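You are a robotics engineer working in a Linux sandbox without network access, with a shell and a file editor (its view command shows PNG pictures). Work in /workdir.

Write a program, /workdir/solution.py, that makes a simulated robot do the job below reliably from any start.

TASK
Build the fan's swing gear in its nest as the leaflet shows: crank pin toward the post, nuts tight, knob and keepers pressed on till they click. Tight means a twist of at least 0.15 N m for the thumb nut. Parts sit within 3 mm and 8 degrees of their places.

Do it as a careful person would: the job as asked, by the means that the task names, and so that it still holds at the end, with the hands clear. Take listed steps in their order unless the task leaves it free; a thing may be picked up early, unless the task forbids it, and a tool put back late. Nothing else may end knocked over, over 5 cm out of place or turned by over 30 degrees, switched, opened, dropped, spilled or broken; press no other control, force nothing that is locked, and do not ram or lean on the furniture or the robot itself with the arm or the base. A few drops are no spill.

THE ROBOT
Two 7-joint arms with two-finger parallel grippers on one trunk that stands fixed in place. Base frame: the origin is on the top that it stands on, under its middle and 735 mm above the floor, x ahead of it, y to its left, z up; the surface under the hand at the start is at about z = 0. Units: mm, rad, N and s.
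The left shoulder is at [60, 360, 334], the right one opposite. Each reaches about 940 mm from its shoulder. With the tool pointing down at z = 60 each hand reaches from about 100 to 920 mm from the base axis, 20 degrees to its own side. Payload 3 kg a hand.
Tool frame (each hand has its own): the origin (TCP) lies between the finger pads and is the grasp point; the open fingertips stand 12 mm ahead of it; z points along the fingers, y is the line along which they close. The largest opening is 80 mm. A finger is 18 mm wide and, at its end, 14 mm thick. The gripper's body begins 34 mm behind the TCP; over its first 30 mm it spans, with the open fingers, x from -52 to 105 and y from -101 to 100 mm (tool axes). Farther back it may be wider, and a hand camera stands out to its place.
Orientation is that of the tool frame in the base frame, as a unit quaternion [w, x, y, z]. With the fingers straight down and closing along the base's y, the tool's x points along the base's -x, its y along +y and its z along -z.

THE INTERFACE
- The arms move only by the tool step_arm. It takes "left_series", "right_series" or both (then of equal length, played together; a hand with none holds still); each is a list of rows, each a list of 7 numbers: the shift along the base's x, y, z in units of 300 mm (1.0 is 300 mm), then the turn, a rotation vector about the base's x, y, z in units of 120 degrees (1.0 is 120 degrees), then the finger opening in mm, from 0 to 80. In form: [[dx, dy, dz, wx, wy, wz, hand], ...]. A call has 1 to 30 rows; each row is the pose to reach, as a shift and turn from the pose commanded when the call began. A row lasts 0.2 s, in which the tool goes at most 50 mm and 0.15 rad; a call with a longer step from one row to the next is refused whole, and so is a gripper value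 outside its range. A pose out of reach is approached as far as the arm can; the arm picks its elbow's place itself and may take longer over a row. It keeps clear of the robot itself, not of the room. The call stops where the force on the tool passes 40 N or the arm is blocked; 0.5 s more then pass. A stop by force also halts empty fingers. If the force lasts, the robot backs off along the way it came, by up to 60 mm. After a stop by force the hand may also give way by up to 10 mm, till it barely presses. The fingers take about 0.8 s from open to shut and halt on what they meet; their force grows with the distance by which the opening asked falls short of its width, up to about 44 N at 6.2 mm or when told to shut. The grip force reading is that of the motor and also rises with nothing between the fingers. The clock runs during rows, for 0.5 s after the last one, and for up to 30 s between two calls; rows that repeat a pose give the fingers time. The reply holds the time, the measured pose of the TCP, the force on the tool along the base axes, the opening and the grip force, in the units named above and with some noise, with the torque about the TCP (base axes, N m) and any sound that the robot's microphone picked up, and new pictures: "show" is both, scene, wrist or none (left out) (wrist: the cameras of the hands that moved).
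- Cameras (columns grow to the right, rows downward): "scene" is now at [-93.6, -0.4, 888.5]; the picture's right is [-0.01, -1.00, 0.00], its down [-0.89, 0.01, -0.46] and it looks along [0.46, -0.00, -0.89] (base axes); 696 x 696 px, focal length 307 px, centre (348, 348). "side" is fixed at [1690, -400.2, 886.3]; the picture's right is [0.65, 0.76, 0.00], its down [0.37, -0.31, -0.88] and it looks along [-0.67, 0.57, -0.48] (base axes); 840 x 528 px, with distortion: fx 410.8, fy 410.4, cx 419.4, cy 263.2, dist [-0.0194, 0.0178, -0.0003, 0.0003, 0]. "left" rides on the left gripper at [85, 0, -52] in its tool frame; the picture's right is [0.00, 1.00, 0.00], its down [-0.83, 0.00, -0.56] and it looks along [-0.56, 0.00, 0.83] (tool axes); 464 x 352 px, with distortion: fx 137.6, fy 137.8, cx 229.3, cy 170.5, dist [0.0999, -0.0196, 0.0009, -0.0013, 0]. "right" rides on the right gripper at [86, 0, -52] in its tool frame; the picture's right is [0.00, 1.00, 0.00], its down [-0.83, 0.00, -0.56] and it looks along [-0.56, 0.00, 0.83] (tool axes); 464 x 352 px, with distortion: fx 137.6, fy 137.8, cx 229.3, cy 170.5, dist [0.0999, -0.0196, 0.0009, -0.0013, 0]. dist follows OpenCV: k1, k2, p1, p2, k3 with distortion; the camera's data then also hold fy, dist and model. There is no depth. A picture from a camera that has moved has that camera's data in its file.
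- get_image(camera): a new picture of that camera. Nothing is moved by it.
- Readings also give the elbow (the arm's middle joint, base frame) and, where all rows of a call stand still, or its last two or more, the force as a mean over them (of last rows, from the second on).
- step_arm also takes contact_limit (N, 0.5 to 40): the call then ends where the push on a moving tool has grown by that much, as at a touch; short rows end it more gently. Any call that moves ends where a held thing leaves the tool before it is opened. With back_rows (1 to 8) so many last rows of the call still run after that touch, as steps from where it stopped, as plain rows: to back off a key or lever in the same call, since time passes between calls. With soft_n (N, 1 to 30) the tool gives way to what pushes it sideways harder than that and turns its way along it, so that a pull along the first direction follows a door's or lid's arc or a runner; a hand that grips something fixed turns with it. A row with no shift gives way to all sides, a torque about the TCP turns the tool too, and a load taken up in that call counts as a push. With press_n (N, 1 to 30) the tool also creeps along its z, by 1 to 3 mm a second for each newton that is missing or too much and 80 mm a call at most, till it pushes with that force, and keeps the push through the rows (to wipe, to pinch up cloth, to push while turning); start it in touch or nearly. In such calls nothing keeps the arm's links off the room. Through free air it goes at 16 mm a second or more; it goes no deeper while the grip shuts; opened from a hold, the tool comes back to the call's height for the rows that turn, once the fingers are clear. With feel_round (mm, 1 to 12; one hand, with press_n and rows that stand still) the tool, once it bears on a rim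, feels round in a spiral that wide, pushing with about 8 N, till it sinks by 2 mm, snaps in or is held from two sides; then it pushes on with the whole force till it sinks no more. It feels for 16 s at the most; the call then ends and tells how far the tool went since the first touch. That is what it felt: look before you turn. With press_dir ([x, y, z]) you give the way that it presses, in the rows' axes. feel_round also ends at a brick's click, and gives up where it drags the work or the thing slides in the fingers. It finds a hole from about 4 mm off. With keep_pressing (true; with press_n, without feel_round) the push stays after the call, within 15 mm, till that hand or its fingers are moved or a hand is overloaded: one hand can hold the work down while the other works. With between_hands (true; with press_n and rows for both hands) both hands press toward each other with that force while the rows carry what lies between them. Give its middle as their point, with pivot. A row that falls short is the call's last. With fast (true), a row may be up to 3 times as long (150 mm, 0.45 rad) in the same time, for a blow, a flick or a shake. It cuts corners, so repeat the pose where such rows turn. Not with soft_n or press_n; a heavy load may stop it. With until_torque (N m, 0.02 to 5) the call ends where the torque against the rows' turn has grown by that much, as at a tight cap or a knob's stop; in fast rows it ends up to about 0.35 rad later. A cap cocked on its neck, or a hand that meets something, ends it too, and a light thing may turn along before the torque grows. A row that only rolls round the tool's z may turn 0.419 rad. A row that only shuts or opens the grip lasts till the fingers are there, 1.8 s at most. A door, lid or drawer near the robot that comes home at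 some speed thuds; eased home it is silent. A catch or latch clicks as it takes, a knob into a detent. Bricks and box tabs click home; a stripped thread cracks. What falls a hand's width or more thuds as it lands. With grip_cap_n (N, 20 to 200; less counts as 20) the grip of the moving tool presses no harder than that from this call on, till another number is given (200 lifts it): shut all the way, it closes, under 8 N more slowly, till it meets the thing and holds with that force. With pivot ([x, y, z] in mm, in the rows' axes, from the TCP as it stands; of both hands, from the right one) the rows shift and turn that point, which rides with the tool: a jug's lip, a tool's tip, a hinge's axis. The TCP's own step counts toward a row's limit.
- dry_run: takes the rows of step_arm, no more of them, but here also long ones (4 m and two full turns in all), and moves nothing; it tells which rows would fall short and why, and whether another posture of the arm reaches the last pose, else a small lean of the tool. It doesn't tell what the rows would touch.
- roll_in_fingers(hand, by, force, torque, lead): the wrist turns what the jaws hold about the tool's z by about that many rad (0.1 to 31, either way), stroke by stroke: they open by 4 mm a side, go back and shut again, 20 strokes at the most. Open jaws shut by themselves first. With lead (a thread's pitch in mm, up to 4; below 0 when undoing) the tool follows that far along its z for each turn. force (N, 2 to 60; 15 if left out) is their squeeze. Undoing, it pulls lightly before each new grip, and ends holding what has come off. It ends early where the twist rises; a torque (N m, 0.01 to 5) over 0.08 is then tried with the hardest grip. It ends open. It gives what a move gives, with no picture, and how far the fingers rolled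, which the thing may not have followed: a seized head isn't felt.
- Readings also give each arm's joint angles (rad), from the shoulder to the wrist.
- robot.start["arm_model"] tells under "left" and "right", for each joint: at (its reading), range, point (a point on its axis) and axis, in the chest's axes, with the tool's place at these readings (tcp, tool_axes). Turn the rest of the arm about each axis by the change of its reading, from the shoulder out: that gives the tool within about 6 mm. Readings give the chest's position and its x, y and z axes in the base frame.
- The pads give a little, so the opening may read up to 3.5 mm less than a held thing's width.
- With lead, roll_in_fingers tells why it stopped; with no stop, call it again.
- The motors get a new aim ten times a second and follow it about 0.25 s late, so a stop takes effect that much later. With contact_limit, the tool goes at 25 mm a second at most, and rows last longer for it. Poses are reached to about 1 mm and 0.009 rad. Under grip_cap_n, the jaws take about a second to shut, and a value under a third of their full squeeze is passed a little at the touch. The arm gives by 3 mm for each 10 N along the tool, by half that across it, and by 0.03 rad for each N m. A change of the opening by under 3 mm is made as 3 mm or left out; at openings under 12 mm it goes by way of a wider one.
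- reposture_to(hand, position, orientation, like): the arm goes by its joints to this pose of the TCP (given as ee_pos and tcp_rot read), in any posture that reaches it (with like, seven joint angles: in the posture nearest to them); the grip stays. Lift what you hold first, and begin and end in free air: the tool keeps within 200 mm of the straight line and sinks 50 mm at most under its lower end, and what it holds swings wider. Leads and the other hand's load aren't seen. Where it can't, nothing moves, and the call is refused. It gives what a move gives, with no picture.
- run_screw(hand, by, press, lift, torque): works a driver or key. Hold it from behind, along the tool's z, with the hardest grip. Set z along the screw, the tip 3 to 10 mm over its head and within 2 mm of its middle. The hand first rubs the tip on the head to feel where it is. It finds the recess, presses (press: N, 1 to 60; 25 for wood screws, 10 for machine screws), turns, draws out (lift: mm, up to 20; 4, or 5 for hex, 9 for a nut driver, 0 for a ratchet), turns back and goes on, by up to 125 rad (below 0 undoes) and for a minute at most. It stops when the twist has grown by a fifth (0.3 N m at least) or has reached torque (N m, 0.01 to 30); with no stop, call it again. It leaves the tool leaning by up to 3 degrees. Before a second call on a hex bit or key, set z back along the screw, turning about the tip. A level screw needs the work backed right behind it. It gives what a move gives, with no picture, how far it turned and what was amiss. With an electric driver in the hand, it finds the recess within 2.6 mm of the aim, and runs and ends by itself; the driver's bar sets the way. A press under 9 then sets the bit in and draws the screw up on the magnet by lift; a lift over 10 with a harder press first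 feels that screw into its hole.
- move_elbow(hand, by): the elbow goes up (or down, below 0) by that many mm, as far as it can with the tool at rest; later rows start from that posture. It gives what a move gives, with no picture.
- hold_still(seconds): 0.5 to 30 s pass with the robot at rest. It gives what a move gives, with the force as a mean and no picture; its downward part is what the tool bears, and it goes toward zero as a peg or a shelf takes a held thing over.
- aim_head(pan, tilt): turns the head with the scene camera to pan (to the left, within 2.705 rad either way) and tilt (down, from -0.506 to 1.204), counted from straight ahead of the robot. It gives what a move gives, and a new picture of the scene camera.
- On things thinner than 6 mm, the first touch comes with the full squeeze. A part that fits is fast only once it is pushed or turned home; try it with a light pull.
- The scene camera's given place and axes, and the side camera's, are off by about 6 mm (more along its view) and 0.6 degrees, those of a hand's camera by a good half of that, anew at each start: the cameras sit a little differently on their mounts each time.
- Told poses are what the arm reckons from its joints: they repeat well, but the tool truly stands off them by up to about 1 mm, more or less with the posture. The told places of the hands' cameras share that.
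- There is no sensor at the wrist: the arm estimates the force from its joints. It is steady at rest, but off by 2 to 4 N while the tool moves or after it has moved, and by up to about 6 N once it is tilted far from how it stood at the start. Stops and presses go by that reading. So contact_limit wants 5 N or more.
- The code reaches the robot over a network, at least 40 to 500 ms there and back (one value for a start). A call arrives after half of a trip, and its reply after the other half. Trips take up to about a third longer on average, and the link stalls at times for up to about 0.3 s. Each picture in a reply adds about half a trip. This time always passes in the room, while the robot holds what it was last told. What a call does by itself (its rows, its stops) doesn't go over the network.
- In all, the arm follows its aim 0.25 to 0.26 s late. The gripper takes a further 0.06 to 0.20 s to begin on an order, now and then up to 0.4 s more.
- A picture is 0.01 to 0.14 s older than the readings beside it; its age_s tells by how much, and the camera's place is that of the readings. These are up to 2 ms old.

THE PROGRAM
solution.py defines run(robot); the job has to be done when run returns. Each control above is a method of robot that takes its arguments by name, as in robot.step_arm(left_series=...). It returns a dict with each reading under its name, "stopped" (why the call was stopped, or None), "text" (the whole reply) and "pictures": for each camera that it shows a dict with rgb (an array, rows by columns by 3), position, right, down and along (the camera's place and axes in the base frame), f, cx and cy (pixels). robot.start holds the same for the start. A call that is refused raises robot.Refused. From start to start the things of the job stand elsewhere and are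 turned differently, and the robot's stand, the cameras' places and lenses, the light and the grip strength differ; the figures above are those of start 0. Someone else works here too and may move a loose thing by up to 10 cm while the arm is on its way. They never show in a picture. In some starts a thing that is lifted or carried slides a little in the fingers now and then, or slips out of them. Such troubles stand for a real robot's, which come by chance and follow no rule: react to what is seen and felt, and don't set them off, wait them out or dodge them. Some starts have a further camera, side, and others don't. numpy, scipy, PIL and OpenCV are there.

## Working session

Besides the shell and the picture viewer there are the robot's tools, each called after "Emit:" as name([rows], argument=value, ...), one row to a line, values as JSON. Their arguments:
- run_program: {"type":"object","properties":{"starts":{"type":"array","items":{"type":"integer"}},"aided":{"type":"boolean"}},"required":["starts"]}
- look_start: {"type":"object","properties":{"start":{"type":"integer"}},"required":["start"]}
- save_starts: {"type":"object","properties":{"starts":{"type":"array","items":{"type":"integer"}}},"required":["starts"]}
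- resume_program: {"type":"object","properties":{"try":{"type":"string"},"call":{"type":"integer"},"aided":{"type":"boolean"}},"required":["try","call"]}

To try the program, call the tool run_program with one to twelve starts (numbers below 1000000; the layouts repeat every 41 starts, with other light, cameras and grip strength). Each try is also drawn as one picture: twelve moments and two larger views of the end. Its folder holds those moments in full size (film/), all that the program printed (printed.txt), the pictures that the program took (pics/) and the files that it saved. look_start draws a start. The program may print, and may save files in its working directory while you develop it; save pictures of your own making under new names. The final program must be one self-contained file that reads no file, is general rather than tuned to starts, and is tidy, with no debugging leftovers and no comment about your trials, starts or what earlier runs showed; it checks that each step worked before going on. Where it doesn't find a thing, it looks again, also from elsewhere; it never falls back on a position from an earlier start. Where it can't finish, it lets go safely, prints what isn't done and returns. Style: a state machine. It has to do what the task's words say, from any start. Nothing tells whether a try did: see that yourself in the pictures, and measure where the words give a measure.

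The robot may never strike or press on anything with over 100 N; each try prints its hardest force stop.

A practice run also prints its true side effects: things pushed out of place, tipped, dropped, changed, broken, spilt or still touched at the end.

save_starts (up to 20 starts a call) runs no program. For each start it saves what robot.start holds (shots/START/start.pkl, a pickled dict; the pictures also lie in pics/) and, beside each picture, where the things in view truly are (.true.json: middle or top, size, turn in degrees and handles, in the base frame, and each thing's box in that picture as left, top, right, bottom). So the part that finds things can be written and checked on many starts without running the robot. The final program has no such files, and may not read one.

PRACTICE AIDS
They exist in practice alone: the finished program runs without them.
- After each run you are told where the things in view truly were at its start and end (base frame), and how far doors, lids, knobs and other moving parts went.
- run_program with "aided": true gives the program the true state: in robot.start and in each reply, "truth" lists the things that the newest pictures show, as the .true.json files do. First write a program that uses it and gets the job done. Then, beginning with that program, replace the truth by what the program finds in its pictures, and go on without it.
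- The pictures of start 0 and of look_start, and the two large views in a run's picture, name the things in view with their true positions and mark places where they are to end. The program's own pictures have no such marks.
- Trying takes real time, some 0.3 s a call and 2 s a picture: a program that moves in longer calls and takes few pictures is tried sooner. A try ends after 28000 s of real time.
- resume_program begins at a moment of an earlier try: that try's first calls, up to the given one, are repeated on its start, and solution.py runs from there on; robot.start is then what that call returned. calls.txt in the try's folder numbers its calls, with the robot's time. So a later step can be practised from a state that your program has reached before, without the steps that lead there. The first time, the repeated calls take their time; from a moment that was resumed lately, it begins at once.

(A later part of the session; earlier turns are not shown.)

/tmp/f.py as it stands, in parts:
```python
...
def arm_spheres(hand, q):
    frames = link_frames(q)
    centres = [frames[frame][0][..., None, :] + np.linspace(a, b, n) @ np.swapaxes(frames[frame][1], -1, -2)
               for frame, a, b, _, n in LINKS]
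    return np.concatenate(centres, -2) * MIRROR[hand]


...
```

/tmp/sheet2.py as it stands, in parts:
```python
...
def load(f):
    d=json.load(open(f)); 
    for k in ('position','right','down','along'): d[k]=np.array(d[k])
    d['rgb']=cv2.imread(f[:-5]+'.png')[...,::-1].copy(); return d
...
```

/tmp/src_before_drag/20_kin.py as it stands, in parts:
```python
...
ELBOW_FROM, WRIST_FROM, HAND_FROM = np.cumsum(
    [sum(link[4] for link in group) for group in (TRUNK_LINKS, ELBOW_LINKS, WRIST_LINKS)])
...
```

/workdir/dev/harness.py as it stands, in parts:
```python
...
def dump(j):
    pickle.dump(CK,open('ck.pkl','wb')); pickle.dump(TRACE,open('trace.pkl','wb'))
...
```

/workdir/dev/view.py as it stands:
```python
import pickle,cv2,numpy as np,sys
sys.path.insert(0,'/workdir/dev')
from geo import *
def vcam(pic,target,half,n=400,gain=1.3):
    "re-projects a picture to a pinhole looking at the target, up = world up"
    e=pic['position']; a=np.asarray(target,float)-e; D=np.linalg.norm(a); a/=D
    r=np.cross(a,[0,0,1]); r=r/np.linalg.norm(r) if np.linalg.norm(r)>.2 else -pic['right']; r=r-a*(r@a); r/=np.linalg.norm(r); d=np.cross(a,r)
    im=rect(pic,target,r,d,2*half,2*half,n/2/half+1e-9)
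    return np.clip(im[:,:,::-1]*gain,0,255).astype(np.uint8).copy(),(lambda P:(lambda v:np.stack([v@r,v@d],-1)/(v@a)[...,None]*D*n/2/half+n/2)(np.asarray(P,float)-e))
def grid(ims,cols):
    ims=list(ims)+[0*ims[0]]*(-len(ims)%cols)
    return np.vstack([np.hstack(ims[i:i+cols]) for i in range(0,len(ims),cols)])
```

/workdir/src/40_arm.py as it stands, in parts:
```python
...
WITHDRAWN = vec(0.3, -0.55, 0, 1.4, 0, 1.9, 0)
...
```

```bash
cd /workdir && cat > /tmp/m3.py <<'EOF'
exec(open('/workdir/dev/load.py').read())
rows=[]
for f in sorted(glob.glob('/workdir/runs/0[34]*/trace.pkl')):
    run=f.split('/')[-2]
    if int(run[:3])<33: continue
    T=pickle.load(open(f,'rb'))
    for t in T:
        if t[1]=='reposture_to':
            k,r=t[2],t[3]
            if isinstance(r,str): rows.append((run,t[0],k['hand'],np.array(k['position']),np.array(k['like']),None,r)); continue
            rows.append((run,t[0],k['hand'],np.array(k['position']),np.array(k['like']),np.array(r[k['hand']+'_joint angles']),r['text']))
        elif not isinstance(t[3],str) and 'leant' in t[3].get('text',''): print('LEANT',run,t[0],t[1],[l for l in t[3]['text'].split('\n') if 'leant' in l])
pickle.dump(rows,open('/tmp/rep.pkl','wb'))
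print(len(rows), len(set(r[0] for r in rows)))
d=np.array([np.abs(r[5]-r[4]).max() for r in rows if r[5] is not None]); print(np.percentile(d,[50,90,99,99.9,100]))
print('refused',sum(r[5] is None for r in rows))
for r in rows:
    if r[5] is not None and (np.abs(r[5]-r[4]).max()>0.4 or 'leant' in r[6]): print(r[0],r[1],r[2],r[3].round(),r[4],r[5],'leant' in r[6])
print('odd')
for r in rows:
    if r[3][2]>700 or (r[3][0]<-50): print(r[0],r[1],r[2],r[3].round(),r[4],r[5])
EOF
python3 /tmp/m3.py 2>&1 | cut -c1-220 | head -120
```

```text
LEANT 042_start457 84 step_arm ['the right forearm leant on something, up to 8 N']
11571 44
[0.03 0.32 0.32 0.75 1.51]
refused 1091
036_start20 109 right [ 414. -205.  113.] [ 0.72 -0.   -0.28  2.84  0.21  0.2  -0.55] [ 0.06 -0.    0.38  2.83  0.21  0.2  -0.55] False
036_start21 48 left [345. 333. 119.] [ 1.26  0.02 -1.07  2.69 -0.2   1.04 -3.32] [ 0.72  0.01 -0.53  2.69 -0.21  1.04 -3.31] False
036_start21 410 right [ 313. -367.  115.] [ 0.93  0.17 -1.07  2.65 -2.78 -0.43  1.93] [ 1.2   0.32 -1.44  2.71 -2.42 -0.49  1.5 ] False
036_start22 282 left [378. 150. 112.] [ 0.91 -0.   -0.33  2.79 -0.01  0.36  1.9 ] [ 0.44 -0.    0.15  2.79 -0.    0.36  1.9 ] False
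036_start23 569 right [ 386. -172.  135.] [ 0.65  0.01 -0.17  2.6   0.16  0.82 -1.02] [ 0.25  0.01  0.24  2.6   0.14  0.82 -1.01] False
036_start27 53 left [423. 493. 113.] [-0.6  -0.    0.23  2.83 -0.24  0.2   0.64] [-0.19 -0.   -0.19  2.84 -0.24  0.2   0.64] False
040_start410 185 right [360.  56. 136.] [ 0.9   0.22  0.04  2.36 -0.02  0.56  0.26] [ 0.85  0.47  0.25  1.95 -0.23  0.75 -0.01] False
040_start412 47 left [426. 412. 137.] [-0.2   0.01  0.05  2.6   0.02  0.85 -2.11] [ 0.21  0.01 -0.35  2.6   0.02  0.85 -2.11] False
040_start412 273 left [427. 389. 135.] [ 0.06  0.01 -0.14  2.6  -0.    0.85 -2.28] [-0.43  0.01  0.35  2.6  -0.01  0.85 -2.28] False
040_start414 171 left [350. 146. 130.] [ 0.79 -0.02 -0.19  2.66  0.15  0.78 -1.54] [ 1.24 -0.02 -0.64  2.66  0.14  0.79 -1.53] False
040_start414 172 left [289. 152. 126.] [ 0.43  0.01  0.15  2.66  0.37  1.03 -2.85] [ 1.19  0.01 -0.61  2.67  0.38  1.03 -2.86] False
040_start414 400 right [ 312. -452.  115.] [ 0.12  0.02 -0.06  2.81  2.32 -0.3  -1.25] [-0.38  0.02  0.44  2.81  2.28 -0.3  -1.2 ] False
040_start414 436 left [334. 104. 135.] [ 1.16 -0.02 -0.49  2.65  0.4   0.76 -1.74] [ 0.64 -0.01  0.02  2.65  0.41  0.77 -1.75] False
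040_start415 111 right [ 422. -243.  113.] [ 0.61 -0.01 -0.27  2.85  0.24  0.2  -0.68] [ 0.05 -0.01  0.3   2.85  0.28  0.2  -0.71] False
040_start416 166 left [350. 145. 131.] [ 0.81 -0.02 -0.21  2.66  0.15  0.78 -1.55] [ 1.25 -0.02 -0.66  2.66  0.14  0.79 -1.53] False
040_start416 167 left [289. 152. 126.] [ 0.46  0.01  0.12  2.66  0.37  1.03 -2.85] [ 1.21  0.02 -0.63  2.66  0.38  1.03 -2.86] False
040_start416 437 right [269. 100. 115.] [ 1.13  0.26  0.01  2.38 -0.01  0.5   1.15] [ 1.02  0.1   0.12  2.61 -0.03  0.43  0.74] False
040_start417 160 left [ 34. 369. 809.] [ 0.45 -1.2   0.27  1.61 -0.53  2.17  0.25] [ 1.94 -0.63  0.47  1.38 -1.11  3.02  1.21] False
041_start420 112 right [ 335. -397.  115.] [-0.06 -0.02  0.08  2.75 -0.34  0.99 -3.38] [ 0.44 -0.03 -0.42  2.75 -0.35  0.99 -3.37] False
041_start420 564 right [ 357. -338.  115.] [-0.21 -0.02  0.48  2.75 -0.51  0.94 -3.5 ] [ 0.39 -0.01 -0.13  2.75 -0.53  0.94 -3.5 ] False
041_start423 291 left [379. 150. 112.] [ 0.91 -0.   -0.33  2.79 -0.    0.36  1.9 ] [ 0.49  0.    0.09  2.78 -0.    0.36  1.9 ] False
041_start423 403 right [ 446. -316.  118.] [-1.04 -0.01  1.16  2.76  0.02  0.38 -0.69] [-0.46 -0.01  0.58  2.76  0.01  0.39 -0.68] False
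041_start423 849 right [ 562. -168.  248.] [ 1.27 -0.   -1.06  2.52 -1.03 -0.03 -0.32] [ 0.79  0.   -0.58  2.52 -1.05 -0.03 -0.31] False
041_start424 10 left [365.  91. 125.] [ 2.06  0.02 -1.36  2.75 -0.65  0.31 -1.57] [ 1.12  0.01 -0.42  2.74 -0.68  0.32 -1.54] False
041_start424 406 left [319. 100. 115.] [ 0.91 -0.05 -0.12  2.83 -0.02  0.35  0.8 ] [ 0.9   0.56  0.31  1.91 -0.26  0.7  -0.47] False
041_start425 99 right [ 380. -482.  115.] [-0.88  0.01  0.32  2.74  0.85  0.81 -2.6 ] [-0.35  0.01 -0.21  2.73  0.85  0.81 -2.6 ] False
041_start426 334 left [378. 150. 112.] [ 0.91 -0.   -0.33  2.79 -0.    0.36  1.9 ] [ 0.5  -0.    0.08  2.78 -0.01  0.36  1.9 ] False
041_start427 229 left [360. -44. 124.] [ 1.    0.23 -0.06  2.39  0.03  0.52  0.21] [ 0.56  0.12  0.19  2.5  -0.05  0.53  0.08] False
041_start437 55 left [422. 496. 113.] [-0.63 -0.    0.25  2.83 -0.23  0.2   0.63] [-0.16  0.   -0.23  2.83 -0.26  0.2   0.65] False
042_start451 48 left [322. 321. 115.] [-0.46 -0.02  0.64  2.73 -0.04  1.03 -3.19] [-0.05 -0.01  0.23  2.73 -0.05  1.03 -3.18] False
042_start451 586 left [408. 181. 117.] [-0.7   0.01  1.17  2.76 -0.03  0.38 -0.29] [-0.08  0.01  0.55  2.75 -0.01  0.38 -0.3 ] False
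042_start452 265 right [ 447. -416.  118.] [-0.06  0.   -0.09  2.76  0.    0.38 -0.93] [ 0.73  0.   -0.87  2.76  0.01  0.38 -0.93] False
042_start452 729 left [ 19. 282. 895.] [ 0.5  -1.13  0.34  1.46 -0.4   1.83 -1.16] [ 1.8  -0.56  0.58  1.35 -1.44  2.57 -0.63] False
042_start453 509 left [445. 372. 117.] [-1.01 -0.02  0.99  2.78  0.04  0.38 -0.85] [-0.3  -0.01  0.27  2.78  0.01  0.37 -0.82] False
042_start454 654 right [ 483. -285.  167.] [-0.44  0.03  0.89  2.66  1.6  -0.17 -1.9 ] [ 0.12  0.02  0.33  2.67  1.59 -0.16 -1.89] False
042_start454 798 left [129. 138. 113.] [ 1.29  0.02  0.21  2.76  2.78 -0.34 -1.56] [ 0.8   0.02  0.72  2.77  2.75 -0.34 -1.52] False
042_start454 845 left [365. 105. 116.] [ 1.22  0.01 -0.5   2.8   0.21  0.22 -0.53] [ 0.78  0.01 -0.06  2.8   0.18  0.21 -0.51] False
042_start455 119 left [  9. 199. 750.] [ 2.22 -1.11 -0.23  1.92  0.21  1.75 -0.28] [ 0.71 -0.9  -0.03  1.8   0.91  2.37 -1.11] False
042_start455 172 left [369.  57. 591.] [-0.34 -1.03  0.59  2.27 -2.14 -0.48 -1.15] [-0.19 -0.92  0.62  2.18 -2.62 -0.39 -0.69] False
042_start455 317 left [434. 209. 128.] [ 1.74 -0.02 -1.37  2.72 -0.06  0.43 -1.41] [ 1.33 -0.01 -0.95  2.72 -0.01  0.43 -1.44] False
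042_start455 435 left [349. 107. 115.] [ 1.89 -0.01 -1.18  2.78 -0.03  0.37 -0.05] [ 1.06 -0.   -0.35  2.78 -0.01  0.37 -0.06] False
042_start455 438 left [290. 151. 125.] [ 0.53  0.02  0.06  2.66  0.38  1.03 -2.85] [ 0.94  0.02 -0.36  2.66  0.38  1.03 -2.85] False
042_start455 440 left [301. 166. 125.] [ 1.42  0.03 -0.6   2.64 -0.3   1.04 -3.41] [ 1.02  0.03 -0.2   2.64 -0.31  1.04 -3.4 ] False
042_start456 351 left [446. 372. 117.] [-1.24 -0.02  1.22  2.77  0.04  0.38 -0.85] [-0.43 -0.01  0.4   2.77  0.01  0.37 -0.82] False
042_start456 403 right [ 447. -315.  118.] [-1.03 -0.01  1.15  2.76  0.03  0.38 -0.69] [-0.54 -0.01  0.66  2.77  0.    0.38 -0.67] False
042_start457 83 right [-277. -184.  914.] [ 0.12 -0.98 -0.02  0.96  1.61  2.19 -0.85] [ 0.83 -0.83  0.55  1.01  0.59  1.75 -0.67] True
042_start457 85 right [390. 139. 634.] [ 0.75 -0.03  0.17  1.45  0.22  1.35 -0.12] [ 0.69 -0.03  0.23  1.45  0.22  1.35 -0.12] True
042_start458 329 left [588. 244. 248.] [-0.26  0.02  0.65  2.51  1.08 -0.08 -1.64] [ 0.18  0.02  0.2   2.5   1.12 -0.07 -1.67] False
042_start458 636 right [ 331. -365.  115.] [ 1.21  0.01 -1.22  2.71 -0.    1.04 -3.15] [ 0.35  0.   -0.36  2.71 -0.01  1.04 -3.15] False
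042_start459 379 left [440. 379. 117.] [-0.39 -0.02  0.34  2.79  0.02  0.37 -0.85] [ 0.09 -0.02 -0.14  2.79  0.    0.37 -0.84] False
042_start459 668 left [436. 244. 132.] [ 0.05 -0.01  0.21  2.67  0.34  0.61 -1.35] [ 0.5  -0.   -0.24  2.67  0.34  0.61 -1.35] False
042_start464 339 right [ 446. -316.  117.] [-1.06 -0.01  1.18  2.76  0.02  0.38 -0.69] [-0.64 -0.01  0.76  2.77  0.    0.38 -0.67] False
odd
033_start97 313 right [ 346. -271.  804.] [ 0.3  -0.55  0.    1.4   0.    1.9   0.  ] [ 0.29 -0.55  0.    1.4   0.01  1.9  -0.  ]
033_start97 323 left [346. 271. 804.] [ 0.3  -0.55  0.    1.4   0.    1.9   0.  ] [ 0.29 -0.55  0.01  1.4   0.01  1.9  -0.01]
035_start97 194 right [ 346. -271.  804.] [ 0.3  -0.55  0.    1.4   0.    1.9   0.  ] [ 0.29 -0.55  0.01  1.4   0.01  1.9  -0.  ]
035_start97 235 left [346. 271. 804.] [ 0.3  -0.55  0.    1.4   0.    1.9   0.  ] [ 0.27 -0.55  0.01  1.4   0.02  1.9  -0.01]
035_start97 256 right [ 346. -271.  804.] [ 0.3  -0.55  0.    1.4   0.    1.9   0.  ] [ 0.28 -0.55  0.01  1.4   0.01  1.9  -0.01]
035_start97 319 left [346. 271. 804.] [ 0.3  -0.55  0.    1.4   0.    1.9   0.  ] [ 0.28 -0.55  0.01  1.4   0.01  1.9  -0.01]
035_start97 343 right [ 346. -271.  804.] [ 0.3  -0.55  0.    1.4   0.    1.9   0.  ] [ 0.28 -0.55  0.01  1.4   0.01  1.9  -0.01]
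035_start97 382 left [346. 271. 804.] [ 0.3  -0.55  0.    1.4   0.    1.9   0.  ] [ 0.28 -0.55  0.01  1.4   0.01  1.9  -0.01]
036_start20 1 right [ 346. -271.  804.] [ 0.3  -0.55  0.    1.4   0.    1.9   0.  ] [ 0.28 -0.55  0.01  1.4   0.01  1.9  -0.01]
036_start20 13 left [346. 271. 804.] [ 0.3  -0.55  0.    1.4   0.    1.9   0.  ] [ 0.27 -0.55  0.01  1.4   0.01  1.9  -0.01]
036_start20 32 right [ 346. -271.  804.] [ 0.3  -0.55  0.    1.4   0.    1.9   0.  ] [ 0.3  -0.55 -0.    1.4   0.    1.9  -0.01]
036_start20 103 left [346. 271. 804.] [ 0.3  -0.55  0.    1.4   0.    1.9   0.  ] [ 0.29 -0.55  0.    1.4   0.01  1.9  -0.  ]
036_start20 129 right [ 346. -271.  804.] [ 0.3  -0.55  0.    1.4   0.    1.9   0.  ] [ 0.28 -0.55  0.    1.4   0.01  1.9  -0.01]
036_start20 148 left [346. 271. 804.] [ 0.3  -0.55  0.    1.4   0.    1.9   0.  ] [ 0.28 -0.55  0.01  1.41  0.01  1.9  -0.01]
036_start20 226 right [ 346. -271.  804.] [ 0.3  -0.55  0.    1.4   0.    1.9   0.  ] [ 0.28 -0.55  0.01  1.4   0.01  1.9  -0.01]
036_start20 403 left [346. 271. 804.] [ 0.3  -0.55  0.    1.4   0.    1.9   0.  ] [ 0.29 -0.55  0.01  1.4   0.01  1.9  -0.01]
036_start20 489 right [ 346. -271.  804.] [ 0.3  -0.55  0.    1.4   0.    1.9   0.  ] [ 0.29 -0.55  0.    1.4   0.    1.9  -0.01]
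036_start20 577 left [346. 271. 804.] [ 0.3  -0.55  0.    1.4   0.    1.9   0.  ] [ 0.28 -0.55  0.01  1.4   0.01  1.9  -0.01]
036_start20 605 right [ 346. -271.  804.] [ 0.3  -0.55  0.    1.4   0.    1.9   0.  ] [ 0.28 -0.55  0.01  1.4   0.01  1.9  -0.01]
036_start20 620 left [346. 271. 804.] [ 0.3  -0.55  0.    1.4   0.    1.9   0.  ] [ 0.3  -0.55 -0.    1.4  -0.    1.9  -0.  ]
036_start21 1 right [ 346. -271.  804.] [ 0.3  -0.55  0.    1.4   0.    1.9   0.  ] [ 0.3  -0.55 -0.    1.4   0.    1.9   0.  ]
036_start21 13 left [346. 271. 804.] [ 0.3  -0.55  0.    1.4   0.    1.9   0.  ] [ 0.26 -0.55  0.01  1.4   0.02  1.9  -0.02]
036_start21 32 right [ 346. -271.  804.] [ 0.3  -0.55  0.    1.4   0.    1.9   0.  ] [ 0.3  -0.55  0.    1.4  -0.    1.9  -0.  ]
036_start21 100 left [346. 271. 804.] [ 0.3  -0.55  0.    1.4   0.    1.9   0.  ] [ 0.28 -0.56  0.01  1.41  0.01  1.89 -0.01]
036_start21 127 right [ 346. -271.  804.] [ 0.3  -0.55  0.    1.4   0.    1.9   0.  ] [ 0.29 -0.55  0.01  1.4   0.01  1.9  -0.  ]
036_start21 144 left [346. 271. 804.] [ 0.3  -0.55  0.    1.4   0.    1.9   0.  ] [ 0.27 -0.55  0.01  1.4   0.02  1.9  -0.01]
036_start21 226 right [ 346. -271.  804.] [ 0.3  -0.55  0.    1.4   0.    1.9   0.  ] [ 0.28 -0.55  0.01  1.4   0.01  1.9  -0.01]
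036_start21 249 left [346. 271. 804.] [ 0.3  -0.55  0.    1.4   0.    1.9   0.  ] [ 0.28 -0.55  0.01  1.4   0.01  1.9  -0.01]
036_start21 278 right [ 346. -271.  804.] [ 0.3  -0.55  0.    1.4   0.    1.9   0.  ] [ 0.28 -0.55  0.01  1.4   0.01  1.9  -0.01]
036_start21 332 left [346. 271. 804.] [ 0.3  -0.55  0.    1.4   0.    1.9   0.  ] None
036_start21 334 left [346. 271. 804.] [ 0.3  -0.55  0.    1.4   0.    1.9   0.  ] [ 0.29 -0.55  0.    1.4   0.01  1.9  -0.01]
036_start21 358 right [ 346. -271.  804.] [ 0.3  -0.55  0.    1.4   0.    1.9   0.  ] [ 0.28 -0.55  0.01  1.4   0.01  1.9  -0.01]
036_start21 408 left [346. 271. 804.] [ 0.3  -0.55  0.    1.4   0.    1.9   0.  ] [ 0.28 -0.56  0.01  1.41  0.01  1.9  -0.01]
036_start21 453 right [ 346. -271.  804.] [ 0.3  -0.55  0.    1.4   0.    1.9   0.  ] [ 0.29 -0.55  0.    1.4   0.01  1.9  -0.  ]
036_start21 480 left [346. 271. 804.] [ 0.3  -0.55  0.    1.4   0.    1.9   0.  ] [ 0.28 -0.55  0.01  1.4   0.01  1.9  -0.01]
036_start21 509 right [ 346. -271.  804.] [ 0.3  -0.55  0.    1.4   0.    1.9   0.  ] [ 0.28 -0.55  0.01  1.4   0.01  1.9  -0.01]
036_start21 542 left [346. 271. 804.] [ 0.3  -0.55  0.    1.4   0.    1.9   0.  ] [ 0.3  -0.55  0.    1.41  0.    1.9   0.  ]
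036_start21 571 right [ 346. -271.  804.] [ 0.3  -0.55  0.    1.4   0.    1.9   0.  ] [ 0.27 -0.55  0.01  1.4   0.02  1.9  -0.01]
036_start21 610 left [346. 271. 804.] [ 0.3  -0.55  0.    1.4   0.    1.9   0.  ] [ 0.3  -0.56 -0.    1.4   0.    1.9   0.  ]
036_start22 1 right [ 346. -271.  804.] [ 0.3  -0.55  0.    1.4   0.    1.9   0.  ] [ 0.27 -0.55  0.01  1.4   0.02  1.9  -0.02]
036_start22 13 left [346. 271. 804.] [ 0.3  -0.55  0.    1.4   0.    1.9   0.  ] [ 0.28 -0.55  0.01  1.41  0.01  1.9  -0.01]
036_start22 32 right [ 346. -271.  804.] [ 0.3  -0.55  0.    1.4   0.    1.9   0.  ] [ 0.3  -0.55  0.    1.4  -0.    1.9  -0.  ]
036_start22 116 left [346. 271. 804.] [ 0.3  -0.55  0.    1.4   0.    1.9   0.  ] [ 0.29 -0.55  0.01  1.4   0.    1.9  -0.  ]
036_start22 127 right [ 346. -271.  804.] [ 0.3  -0.55  0.    1.4   0.    1.9   0.  ] [ 0.29 -0.56  0.    1.41  0.01  1.9   0.  ]
036_start22 149 left [346. 271. 804.] [ 0.3  -0.55  0.    1.4   0.    1.9   0.  ] [ 0.29 -0.56  0.    1.41  0.    1.89 -0.01]
036_start22 218 right [ 346. -271.  804.] [ 0.3  -0.55  0.    1.4   0.    1.9   0.  ] [ 0.27 -0.55  0.01  1.4   0.01  1.9  -0.01]
036_start22 391 left [346. 271. 804.] [ 0.3  -0.55  0.    1.4   0.    1.9   0.  ] [ 0.29 -0.55  0.    1.4   0.01  1.9  -0.01]
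036_start22 443 right [ 346. -271.  804.] [ 0.3  -0.55  0.    1.4   0.    1.9   0.  ] [ 0.29 -0.55  0.    1.4   0.01  1.9  -0.  ]
036_start22 549 left [346. 271. 804.] [ 0.3  -0.55  0.    1.4   0.    1.9   0.  ] [ 0.28 -0.55  0.01  1.4   0.01  1.9  -0.01]
036_start22 597 right [ 346. -271.  804.] [ 0.3  -0.55  0.    1.4   0.    1.9   0.  ] [ 0.28 -0.55  0.01  1.4   0.01  1.9  -0.01]
036_start22 613 left [346. 271. 804.] [ 0.3  -0.55  0.    1.4   0.    1.9   0.  ] [ 0.29 -0.55  0.    1.4   0.    1.9  -0.01]
036_start23 1 right [ 346. -271.  804.] [ 0.3  -0.55  0.    1.4   0.    1.9   0.  ] [ 0.27 -0.55  0.01  1.4   0.02  1.9  -0.01]
036_start23 13 left [346. 271. 804.] [ 0.3  -0.55  0.    1.4   0.    1.9   0.  ] [ 0.29 -0.56  0.01  1.41  0.    1.89  0.  ]
036_start23 33 right [ 346. -271.  804.] [ 0.3  -0.55  0.    1.4   0.    1.9   0.  ] [ 0.28 -0.55  0.01  1.4   0.01  1.9  -0.01]
036_start23 38 left [346. 271. 804.] [ 0.3  -0.55  0.    1.4   0.    1.9   0.  ] [ 0.29 -0.55  0.    1.4   0.    1.9  -0.  ]
036_start23 88 right [ 346. -271.  804.] [ 0.3  -0.55  0.    1.4   0.    1.9   0.  ] [ 0.29 -0.55  0.    1.4   0.01  1.9  -0.  ]
036_start23 105 left [346. 271. 804.] [ 0.3  -0.55  0.    1.4   0.    1.9   0.  ] [ 0.29 -0.55  0.01  1.4   0.    1.9  -0.  ]
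036_start23 144 right [ 346. -271.  804.] [ 0.3  -0.55  0.    1.4   0.    1.9   0.  ] [ 0.28 -0.56  0.01  1.41  0.01  1.9  -0.  ]
036_start23 151 left [346. 271. 804.] [ 0.3  -0.55  0.    1.4   0.    1.9   0.  ] [ 0.31 -0.55 -0.01  1.41 -0.    1.89  0.01]
036_start23 302 right [ 346. -271.  804.] [ 0.3  -0.55  0.    1.4   0.    1.9   0.  ] [ 0.26 -0.55  0.02  1.4   0.02  1.9  -0.02]
036_start23 332 left [346. 271. 804.] [ 0.3  -0.55  0.    1.4   0.    1.9   0.  ] [ 0.28 -0.56  0.01  1.41  0.01  1.89 -0.01]
036_start23 352 right [ 346. -271.  804.] [ 0.3  -0.55  0.    1.4   0.    1.9   0.  ] [ 0.27 -0.55  0.01  1.4   0.01  1.9  -0.01]
036_start23 395 left [346. 271. 804.] [ 0.3  -0.55  0.    1.4   0.    1.9   0.  ] [ 0.28 -0.55  0.01  1.4   0.01  1.9  -0.01]
```

```bash
cd /workdir && cat > /tmp/m4.py <<'EOF'
exec(open('/workdir/dev/load.py').read())
rows=pickle.load(open('/tmp/rep.pkl','rb'))
import matplotlib; matplotlib.use('Agg')
EOF
cat > /tmp/m4.py <<'EOF'
exec(open('/workdir/dev/load.py').read())
rows=pickle.load(open('/tmp/rep.pkl','rb'))
out=[]
for r in rows:
    if np.abs(r[4]-WITHDRAWN).max()<.01: continue
    if r[5] is None: dev_=-1
    else:
        a,b=arm_spheres(r[2],r[4]),arm_spheres(r[2],r[5]); dev_=np.linalg.norm(a-b,axis=1)[ELBOW_FROM+1]
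    out.append((r,dev_))
d=np.array([o[1] for o in out]); print(np.percentile(d[d>=0],[50,90,99,99.9]))
print('elbow off')
for r,dv in out:
    if dv>50: print(r[0],r[1],r[2],r[3].round(),r[4],r[5],round(dv))
print('high/back')
n=0
for r,dv in out:
    if r[3][2]>500 and r[3][0]<250 or r[3][2]>820: print(r[0],r[1],r[2],r[3].round(),r[4],round(dv)); n+=1
print(n)
P=np.array([r[3] for r,_ in out]); print(np.histogram(P[:,2],[0,200,300,400,500,600,700,800,900,1200]))
EOF
python3 /tmp/m4.py 2>&1 | cut -c1-200 | head -100
```

```text
[ 2.15  5.03  9.01 46.36]
elbow off
040_start410 185 right [360.  56. 136.] [ 0.9   0.22  0.04  2.36 -0.02  0.56  0.26] [ 0.85  0.47  0.25  1.95 -0.23  0.75 -0.01] 80
040_start417 160 left [ 34. 369. 809.] [ 0.45 -1.2   0.27  1.61 -0.53  2.17  0.25] [ 1.94 -0.63  0.47  1.38 -1.11  3.02  1.21] 284
041_start424 406 left [319. 100. 115.] [ 0.91 -0.05 -0.12  2.83 -0.02  0.35  0.8 ] [ 0.9   0.56  0.31  1.91 -0.26  0.7  -0.47] 195
041_start427 229 left [360. -44. 124.] [ 1.    0.23 -0.06  2.39  0.03  0.52  0.21] [ 0.56  0.12  0.19  2.5  -0.05  0.53  0.08] 51
042_start452 729 left [ 19. 282. 895.] [ 0.5  -1.13  0.34  1.46 -0.4   1.83 -1.16] [ 1.8  -0.56  0.58  1.35 -1.44  2.57 -0.63] 239
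042_start455 119 left [  9. 199. 750.] [ 2.22 -1.11 -0.23  1.92  0.21  1.75 -0.28] [ 0.71 -0.9  -0.03  1.8   0.91  2.37 -1.11] 321
042_start455 130 left [-127.  181.  397.] [ 1.   -1.63  0.84  2.5   0.59  1.97 -1.21] [ 1.34 -1.28  0.79  2.54  0.41  1.75 -0.88] 151
042_start455 131 left [287. 115. 507.] [ 0.37 -1.31  0.59  2.81 -0.19  0.75 -1.22] [ 0.5  -1.23  0.49  2.8  -0.4   0.79 -1.06] 50
042_start457 83 right [-277. -184.  914.] [ 0.12 -0.98 -0.02  0.96  1.61  2.19 -0.85] [ 0.83 -0.83  0.55  1.01  0.59  1.75 -0.67] 102
high/back
040_start417 160 left [ 34. 369. 809.] [ 0.45 -1.2   0.27  1.61 -0.53  2.17  0.25] 284
040_start417 161 left [ 27. 538. 554.] [ 2.47 -1.05  0.83  2.2  -0.01  3.02 -0.51] 2
042_start452 729 left [ 19. 282. 895.] [ 0.5  -1.13  0.34  1.46 -0.4   1.83 -1.16] 239
042_start452 730 left [-287.  397.  619.] [ 2.35 -0.48  0.71  1.64 -0.02  2.12 -1.71] 4
042_start452 737 left [-155.  186.  615.] [ 2.41 -0.78  0.15  2.04 -0.2   1.83 -0.28] 15
042_start452 738 left [179. 334. 570.] [ 0.89 -1.22  0.1   2.36 -0.48  2.15 -0.84] 9
042_start453 575 right [ 421. -202. 1155.] [-0.11 -0.04  0.4   1.   -0.24 -0.33  1.43] 1
042_start453 576 right [-110. -125. 1096.] [ 2.68 -0.46 -0.11  1.02 -0.51  1.1  -0.15] 9
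042_start453 576 right [-341.  153.  817.] [ 2.67  0.03 -0.39  1.23 -0.33  0.87 -1.06] -1
042_start453 576 right [-245.   31.  980.] [ 2.62 -0.21 -0.24  1.13 -0.37  0.98 -0.62] -1
042_start453 577 right [-181.  -43. 1045.] [ 2.6  -0.34 -0.16  1.08 -0.39  1.03 -0.41] 1
042_start453 577 right [-245.   31.  980.] [ 2.62 -0.21 -0.24  1.13 -0.37  0.98 -0.62] -1
042_start453 580 right [ 163. -163. 1005.] [ 1.19 -0.7   0.05  1.28 -0.29  1.38 -0.59] 5
042_start455 119 left [  9. 199. 750.] [ 2.22 -1.11 -0.23  1.92  0.21  1.75 -0.28] 321
042_start455 120 left [-214.  290.  702.] [ 2.66 -0.89 -0.03  2.01  0.39  1.6  -0.09] 16
042_start455 165 left [ 541.  378. 1079.] [ 1.25 -0.24 -0.94  0.96 -0.4   0.63 -0.22] 0
042_start455 166 left [-314.  -55.  889.] [ 0.6  -0.54  1.29  1.09 -0.41  1.17 -0.17] 3
042_start455 394 left [-273.  289.  711.] [ 2.76 -0.92  0.16  2.14 -0.14  1.16 -0.6 ] -1
042_start455 395 left [-337.  285.  505.] [ 2.7  -0.69  0.15  2.35  0.24  1.18 -0.44] 12
042_start455 396 left [-273.  289.  711.] [ 2.76 -0.92  0.16  2.14 -0.14  1.16 -0.6 ] 14
042_start455 397 left [211. 193. 939.] [ 0.25 -1.05  0.29  1.85 -0.49  0.97 -0.55] 0
042_start457 82 right [ 485. -462.  873.] [ 0.11 -0.5  -0.09  1.56 -0.61  1.16 -1.93] 0
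042_start457 83 right [-277. -184.  914.] [ 0.12 -0.98 -0.02  0.96  1.61  2.19 -0.85] 102
042_start457 783 right [240.  -1. 739.] [ 1.59 -0.32 -0.49  1.34  0.23  1.92  0.64] 5
042_start457 784 right [-104. -116. 1011.] [ 2.07 -0.53  0.12  1.16 -0.24  1.34  0.64] 5
042_start457 785 right [-478. -251.  501.] [ 2.46 -0.18  0.5   1.88 -0.15  1.24  0.16] 5
042_start457 791 right [-279. -238. 1013.] [ 2.42 -0.32  0.18  0.92  0.19  1.41 -1.62] 1
042_start457 792 right [ 189.  -35. 1062.] [ 1.39 -0.3  -0.03  0.89 -0.3   1.24 -1.67] 1
042_start459 435 right [ 373.  -91. 1104.] [ 0.52 -0.3   0.12  1.21 -0.46  0.36  0.79] 3
042_start459 436 right [-226. -126. 1022.] [ 1.54 -0.7   0.47  1.52 -0.41  0.64 -0.7 ] 4
042_start459 437 right [-419. -397.  631.] [ 2.76 -0.13  0.39  1.43  0.08  1.84 -0.44] 4
042_start459 446 right [-391. -151.  963.] [ 1.57 -0.43  0.93  1.28 -0.85  0.96 -0.48] 7
042_start459 447 right [ -96. -168. 1090.] [ 0.89 -0.92  0.48  1.51 -1.38  0.76 -1.44] 7
33
(array([9609,  230,   75,  495,  359,   28,    6,    7,   16]), array([   0,  200,  300,  400,  500,  600,  700,  800,  900, 1200]))
```

```bash
cd /workdir && cat > /tmp/m5.py <<'EOF'
exec(open('/workdir/dev/load.py').read())
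rows=pickle.load(open('/tmp/rep.pkl','rb'))
for run,a,b in (('040_start417',158,166),('042_start452',728,739),('042_start453',574,581),('042_start455',118,132),('042_start455',164,174),('042_start457',782,793),('042_start459',434,448)):
    print(run)
    for r in rows:
        if r[0]==run and a<=r[1]<=b and r[5] is not None: print('  ',r[1],r[2],r[3].round(),r[4])
print('goals with the hand far back or q1 big')
for r in rows:
    if r[5] is not None and r[3][2]<300 and (r[3][0]<60 or abs(r[4][0]+r[4][2]*np.cos(r[4][1]))>1.9): print('  ',r[0],r[1],r[2],r[3].round(),r[4])
EOF
python3 /tmp/m5.py 2>&1 | cut -c1-200 | head -170
```

```text
040_start417
   159 left [308.  27. 572.] [ 0.47 -0.38  0.48  1.81 -0.17  1.76  0.37]
   160 left [ 34. 369. 809.] [ 0.45 -1.2   0.27  1.61 -0.53  2.17  0.25]
   161 left [ 27. 538. 554.] [ 2.47 -1.05  0.83  2.2  -0.01  3.02 -0.51]
   162 left [-132.  -31.  115.] [ 2.27  0.25 -0.13  2.35 -0.36  0.95 -0.47]
   166 left [-232.  149.  240.] [ 2.69 -0.56 -0.25  2.94  0.08  0.53 -0.81]
042_start452
   728 right [ 346. -271.  804.] [ 0.3  -0.55  0.    1.4   0.    1.9   0.  ]
   729 left [ 19. 282. 895.] [ 0.5  -1.13  0.34  1.46 -0.4   1.83 -1.16]
   730 left [-287.  397.  619.] [ 2.35 -0.48  0.71  1.64 -0.02  2.12 -1.71]
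   731 left [-102.  179.  152.] [ 2.23 -0.22  0.13  2.82 -0.05  1.11 -3.03]
   732 left [-17. 166. 115.] [ 2.05 -0.17  0.02  2.92 -0.19  0.99 -3.27]
   736 left [-374.  263.  473.] [ 2.65 -0.39  0.21  2.11  0.12  1.39 -0.45]
   737 left [-155.  186.  615.] [ 2.41 -0.78  0.15  2.04 -0.2   1.83 -0.28]
   738 left [179. 334. 570.] [ 0.89 -1.22  0.1   2.36 -0.48  2.15 -0.84]
   739 left [442. 259. 117.] [ 0.28  0.01 -0.03  2.74  0.    0.39 -0.53]
042_start453
   574 right [ 738. -383.  587.] [-0.07  0.01  0.02  1.69  0.18  0.72  0.89]
   575 right [ 421. -202. 1155.] [-0.11 -0.04  0.4   1.   -0.24 -0.33  1.43]
   576 right [-110. -125. 1096.] [ 2.68 -0.46 -0.11  1.02 -0.51  1.1  -0.15]
   577 right [-181.  -43. 1045.] [ 2.6  -0.34 -0.16  1.08 -0.39  1.03 -0.41]
   580 right [ 163. -163. 1005.] [ 1.19 -0.7   0.05  1.28 -0.29  1.38 -0.59]
   581 right [ 567. -229.  355.] [ 0.41  0.11 -0.23  1.83  0.19  1.53 -0.47]
042_start455
   118 left [338.  65. 527.] [ 0.67 -0.51  0.12  2.09  0.02  1.49 -0.23]
   119 left [  9. 199. 750.] [ 2.22 -1.11 -0.23  1.92  0.21  1.75 -0.28]
   120 left [-214.  290.  702.] [ 2.66 -0.89 -0.03  2.01  0.39  1.6  -0.09]
   121 left [-515.  157.  491.] [ 2.59  0.05  0.18  1.65  0.12  1.28 -0.73]
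   122 left [-346.  -34.  217.] [ 2.66  0.39 -0.4   1.84  0.34  1.29 -0.57]
   123 left [-208.  -78.  132.] [ 2.68  0.55 -0.66  1.95  0.44  1.29 -0.49]
   124 left [-136.  -93.  114.] [ 2.72  0.63 -0.82  2.    0.5   1.29 -0.45]
   129 left [-414.   61.  430.] [ 2.76 -0.14 -0.2   2.04  0.07  1.02 -0.11]
   130 left [-127.  181.  397.] [ 1.   -1.63  0.84  2.5   0.59  1.97 -1.21]
   131 left [287. 115. 507.] [ 0.37 -1.31  0.59  2.81 -0.19  0.75 -1.22]
   132 left [ 43.  -7. 173.] [ 1.52 -0.15 -0.11  2.73  0.81  0.86 -2.37]
042_start455
   164 left [564. 109. 525.] [-0.08 -0.29  0.54  2.01 -0.12  0.94 -0.67]
   165 left [ 541.  378. 1079.] [ 1.25 -0.24 -0.94  0.96 -0.4   0.63 -0.22]
   166 left [-314.  -55.  889.] [ 0.6  -0.54  1.29  1.09 -0.41  1.17 -0.17]
   167 left [-479.  -17.  173.] [ 0.42 -0.86  1.96  2.05 -1.24 -0.09 -0.2 ]
   168 left [-279.  177.  182.] [ 0.88 -0.22  1.45  2.58 -2.07 -0.48 -0.79]
   169 left [-28. 155. 128.] [ 0.64 -0.56  1.29  2.86 -2.34 -0.48 -0.83]
   170 left [ 23. 215. 114.] [ 0.2  -0.36  1.6   2.85 -2.69 -0.53 -1.01]
   172 left [369.  57. 591.] [-0.34 -1.03  0.59  2.27 -2.14 -0.48 -1.15]
   173 left [346. 271. 804.] [ 0.3  -0.55  0.    1.4   0.    1.9   0.  ]
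   174 right [446.  80. 446.] [ 0.85 -0.07  0.02  1.92 -0.06  1.07  0.04]
042_start457
   782 left [346. 271. 804.] [ 0.3  -0.55  0.    1.4   0.    1.9   0.  ]
   783 right [240.  -1. 739.] [ 1.59 -0.32 -0.49  1.34  0.23  1.92  0.64]
   784 right [-104. -116. 1011.] [ 2.07 -0.53  0.12  1.16 -0.24  1.34  0.64]
   785 right [-478. -251.  501.] [ 2.46 -0.18  0.5   1.88 -0.15  1.24  0.16]
   786 right [ -18. -182.  131.] [ 2.28 -0.3  -0.12  2.99 -0.33  1.04 -3.33]
   790 right [-373. -329.  343.] [ 2.66 -0.23  0.38  2.24  0.11  1.35 -1.56]
   791 right [-279. -238. 1013.] [ 2.42 -0.32  0.18  0.92  0.19  1.41 -1.62]
   792 right [ 189.  -35. 1062.] [ 1.39 -0.3  -0.03  0.89 -0.3   1.24 -1.67]
   793 right [ 346. -271.  804.] [ 0.3  -0.55  0.    1.4   0.    1.9   0.  ]
042_start459
   434 right [ 523. -215.  509.] [ 0.67 -0.3  -0.31  1.94 -0.09  1.4   0.14]
   435 right [ 373.  -91. 1104.] [ 0.52 -0.3   0.12  1.21 -0.46  0.36  0.79]
   436 right [-226. -126. 1022.] [ 1.54 -0.7   0.47  1.52 -0.41  0.64 -0.7 ]
   437 right [-419. -397.  631.] [ 2.76 -0.13  0.39  1.43  0.08  1.84 -0.44]
   438 right [-380.  294.  457.] [ 2.76  0.51 -0.7   1.44 -0.26  0.65 -1.93]
   439 right [-254.  281.  256.] [ 2.69  0.57 -0.72  1.74  0.1   0.69 -1.87]
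   440 right [-181.  249.  174.] [ 2.65  0.6  -0.73  1.89  0.28  0.7  -1.84]
   445 right [-509. -176.  377.] [ 2.76 -0.08  0.05  2.2   0.29  0.58 -0.87]
   446 right [-391. -151.  963.] [ 1.57 -0.43  0.93  1.28 -0.85  0.96 -0.48]
   447 right [ -96. -168. 1090.] [ 0.89 -0.92  0.48  1.51 -1.38  0.76 -1.44]
   448 right [ 629. -170.  810.] [0.29 0.06 0.02 0.99 0.03 1.35 0.32]
goals with the hand far back or q1 big
   036_start22 76 left [  13. -134.  115.] [ 1.58  0.31 -0.03  2.28  0.67  0.83 -2.38]
   036_start22 394 right [  53. -109.  115.] [ 2.73  0.22 -1.28  2.68 -2.64 -0.45  1.9 ]
   036_start28 87 left [  36. -217.  130.] [ 1.47  0.43 -0.05  2.36 -0.87 -0.33  0.51]
   036_start28 452 left [  31. -225.  116.] [ 1.16  0.48  0.29  2.17 -1.6   0.02  1.37]
   040_start414 406 right [ 40. 199. 121.] [ 0.69  0.51  0.78  2.32 -1.05  0.21  0.51]
   040_start416 79 left [  54. -146.  112.] [ 0.47  0.58  1.07  2.32 -0.84  0.7  -3.08]
   040_start416 85 left [  -1. -215.  115.] [ 1.56  0.42 -0.04  2.24 -1.3  -0.04  1.27]
   040_start416 401 right [  -2. -188.  115.] [ 1.8   0.11 -0.2   2.76 -2.8  -0.52  0.28]
   040_start417 162 left [-132.  -31.  115.] [ 2.27  0.25 -0.13  2.35 -0.36  0.95 -0.47]
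   040_start417 166 left [-232.  149.  240.] [ 2.69 -0.56 -0.25  2.94  0.08  0.53 -0.81]
   040_start417 167 left [-38.  65. 184.] [ 1.32 -0.44  0.55  2.86 -2.61 -0.08 -3.33]
   040_start417 176 left [ 53.  -6. 141.] [ 1.88 -0.11 -0.45  2.79  1.04  0.66 -2.37]
   040_start417 179 left [ 49.  10. 187.] [ 1.76 -0.4  -0.18  2.98  1.3   0.36 -1.97]
   042_start452 723 right [ 53. 131. 114.] [ 0.51  0.46  0.97  2.37 -0.27  0.61  1.42]
   042_start452 731 left [-102.  179.  152.] [ 2.23 -0.22  0.13  2.82 -0.05  1.11 -3.03]
   042_start452 732 left [-17. 166. 115.] [ 2.05 -0.17  0.02  2.92 -0.19  0.99 -3.27]
   042_start455 122 left [-346.  -34.  217.] [ 2.66  0.39 -0.4   1.84  0.34  1.29 -0.57]
   042_start455 123 left [-208.  -78.  132.] [ 2.68  0.55 -0.66  1.95  0.44  1.29 -0.49]
   042_start455 124 left [-136.  -93.  114.] [ 2.72  0.63 -0.82  2.    0.5   1.29 -0.45]
   042_start455 132 left [ 43.  -7. 173.] [ 1.52 -0.15 -0.11  2.73  0.81  0.86 -2.37]
   042_start455 167 left [-479.  -17.  173.] [ 0.42 -0.86  1.96  2.05 -1.24 -0.09 -0.2 ]
   042_start455 168 left [-279.  177.  182.] [ 0.88 -0.22  1.45  2.58 -2.07 -0.48 -0.79]
   042_start455 169 left [-28. 155. 128.] [ 0.64 -0.56  1.29  2.86 -2.34 -0.48 -0.83]
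   042_start455 170 left [ 23. 215. 114.] [ 0.2  -0.36  1.6   2.85 -2.69 -0.53 -1.01]
   042_start455 283 left [ 30. 204. 114.] [ 2.6   0.15 -1.08  2.81 -2.78 -0.53 -0.13]
   042_start455 356 left [ 38. 215. 114.] [ 0.41  0.24  1.4   2.84  2.78 -0.53  0.59]
   042_start455 391 left [-452.  296.  244.] [ 2.32 -0.07  0.73  2.46  2.67  0.28 -2.1 ]
   042_start455 392 left [-89. 130. 125.] [ 2.07 -0.02  0.43  2.77  2.45 -0.3  -1.57]
   042_start455 487 left [ 59. -37. 114.] [ 0.05  0.32  1.36  2.68 -0.19  0.5  -1.81]
   042_start455 490 left [ 40. 192. 129.] [ 0.22 -0.26  1.28  2.86 -2.67 -0.53 -0.53]
   042_start456 707 left [  5. 168. 134.] [ 2.36 -0.32 -0.31  2.99 -0.45  1.06 -3.33]
   042_start456 709 left [-230.  125.  284.] [ 2.26 -0.5   0.42  2.73  2.63 -0.12 -2.3 ]
   042_start456 710 left [ 33. 159. 133.] [ 1.88 -0.2   0.29  2.97  2.58 -0.31 -1.49]
   042_start457 101 left [  53. -130.  112.] [ 0.31  0.71  1.21  2.35 -1.02  0.8  -3.23]
   042_start457 106 left [   6. -174.  130.] [ 1.15  0.41  0.24  2.42 -1.12 -0.34  0.43]
   042_start457 296 left [ 59. -40. 125.] [-0.07  0.32  1.48  2.72 -0.18  0.44 -1.57]
   042_start457 300 left [ 33. 184. 117.] [ 0.07 -0.27  1.37  2.89 -2.49 -0.5  -0.69]
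   042_start457 455 left [ 39. 216. 114.] [ 0.41  0.24  1.4   2.84  2.78 -0.53  0.59]
   042_start457 477 left [  5. 136. 115.] [ 0.43 -0.23  1.24  2.83 -2.56 -0.32 -3.33]
   042_start457 562 left [ 58. -36. 114.] [ 0.05  0.32  1.36  2.69 -0.19  0.5  -1.81]
   042_start457 566 left [ 53. 192. 114.] [ 2.3   0.15 -0.94  2.79 -2.76 -0.54 -0.05]
   042_start457 568 left [ 52. 111. 139.] [ 2.23 -0.21 -1.09  2.86 -2.6  -0.26 -0.06]
   042_start457 584 left [ 49. 138. 112.] [-0.16 -0.2   1.61  2.78 -2.63 -0.41 -3.22]
   042_start457 776 left [  17. -213.  115.] [ 1.51  0.42 -0.03  2.25 -1.31 -0.05  1.24]
   042_start457 786 right [ -18. -182.  131.] [ 2.28 -0.3  -0.12  2.99 -0.33  1.04 -3.33]
   042_start459 439 right [-254.  281.  256.] [ 2.69  0.57 -0.72  1.74  0.1   0.69 -1.87]
   042_start459 440 right [-181.  249.  174.] [ 2.65  0.6  -0.73  1.89  0.28  0.7  -1.84]
```

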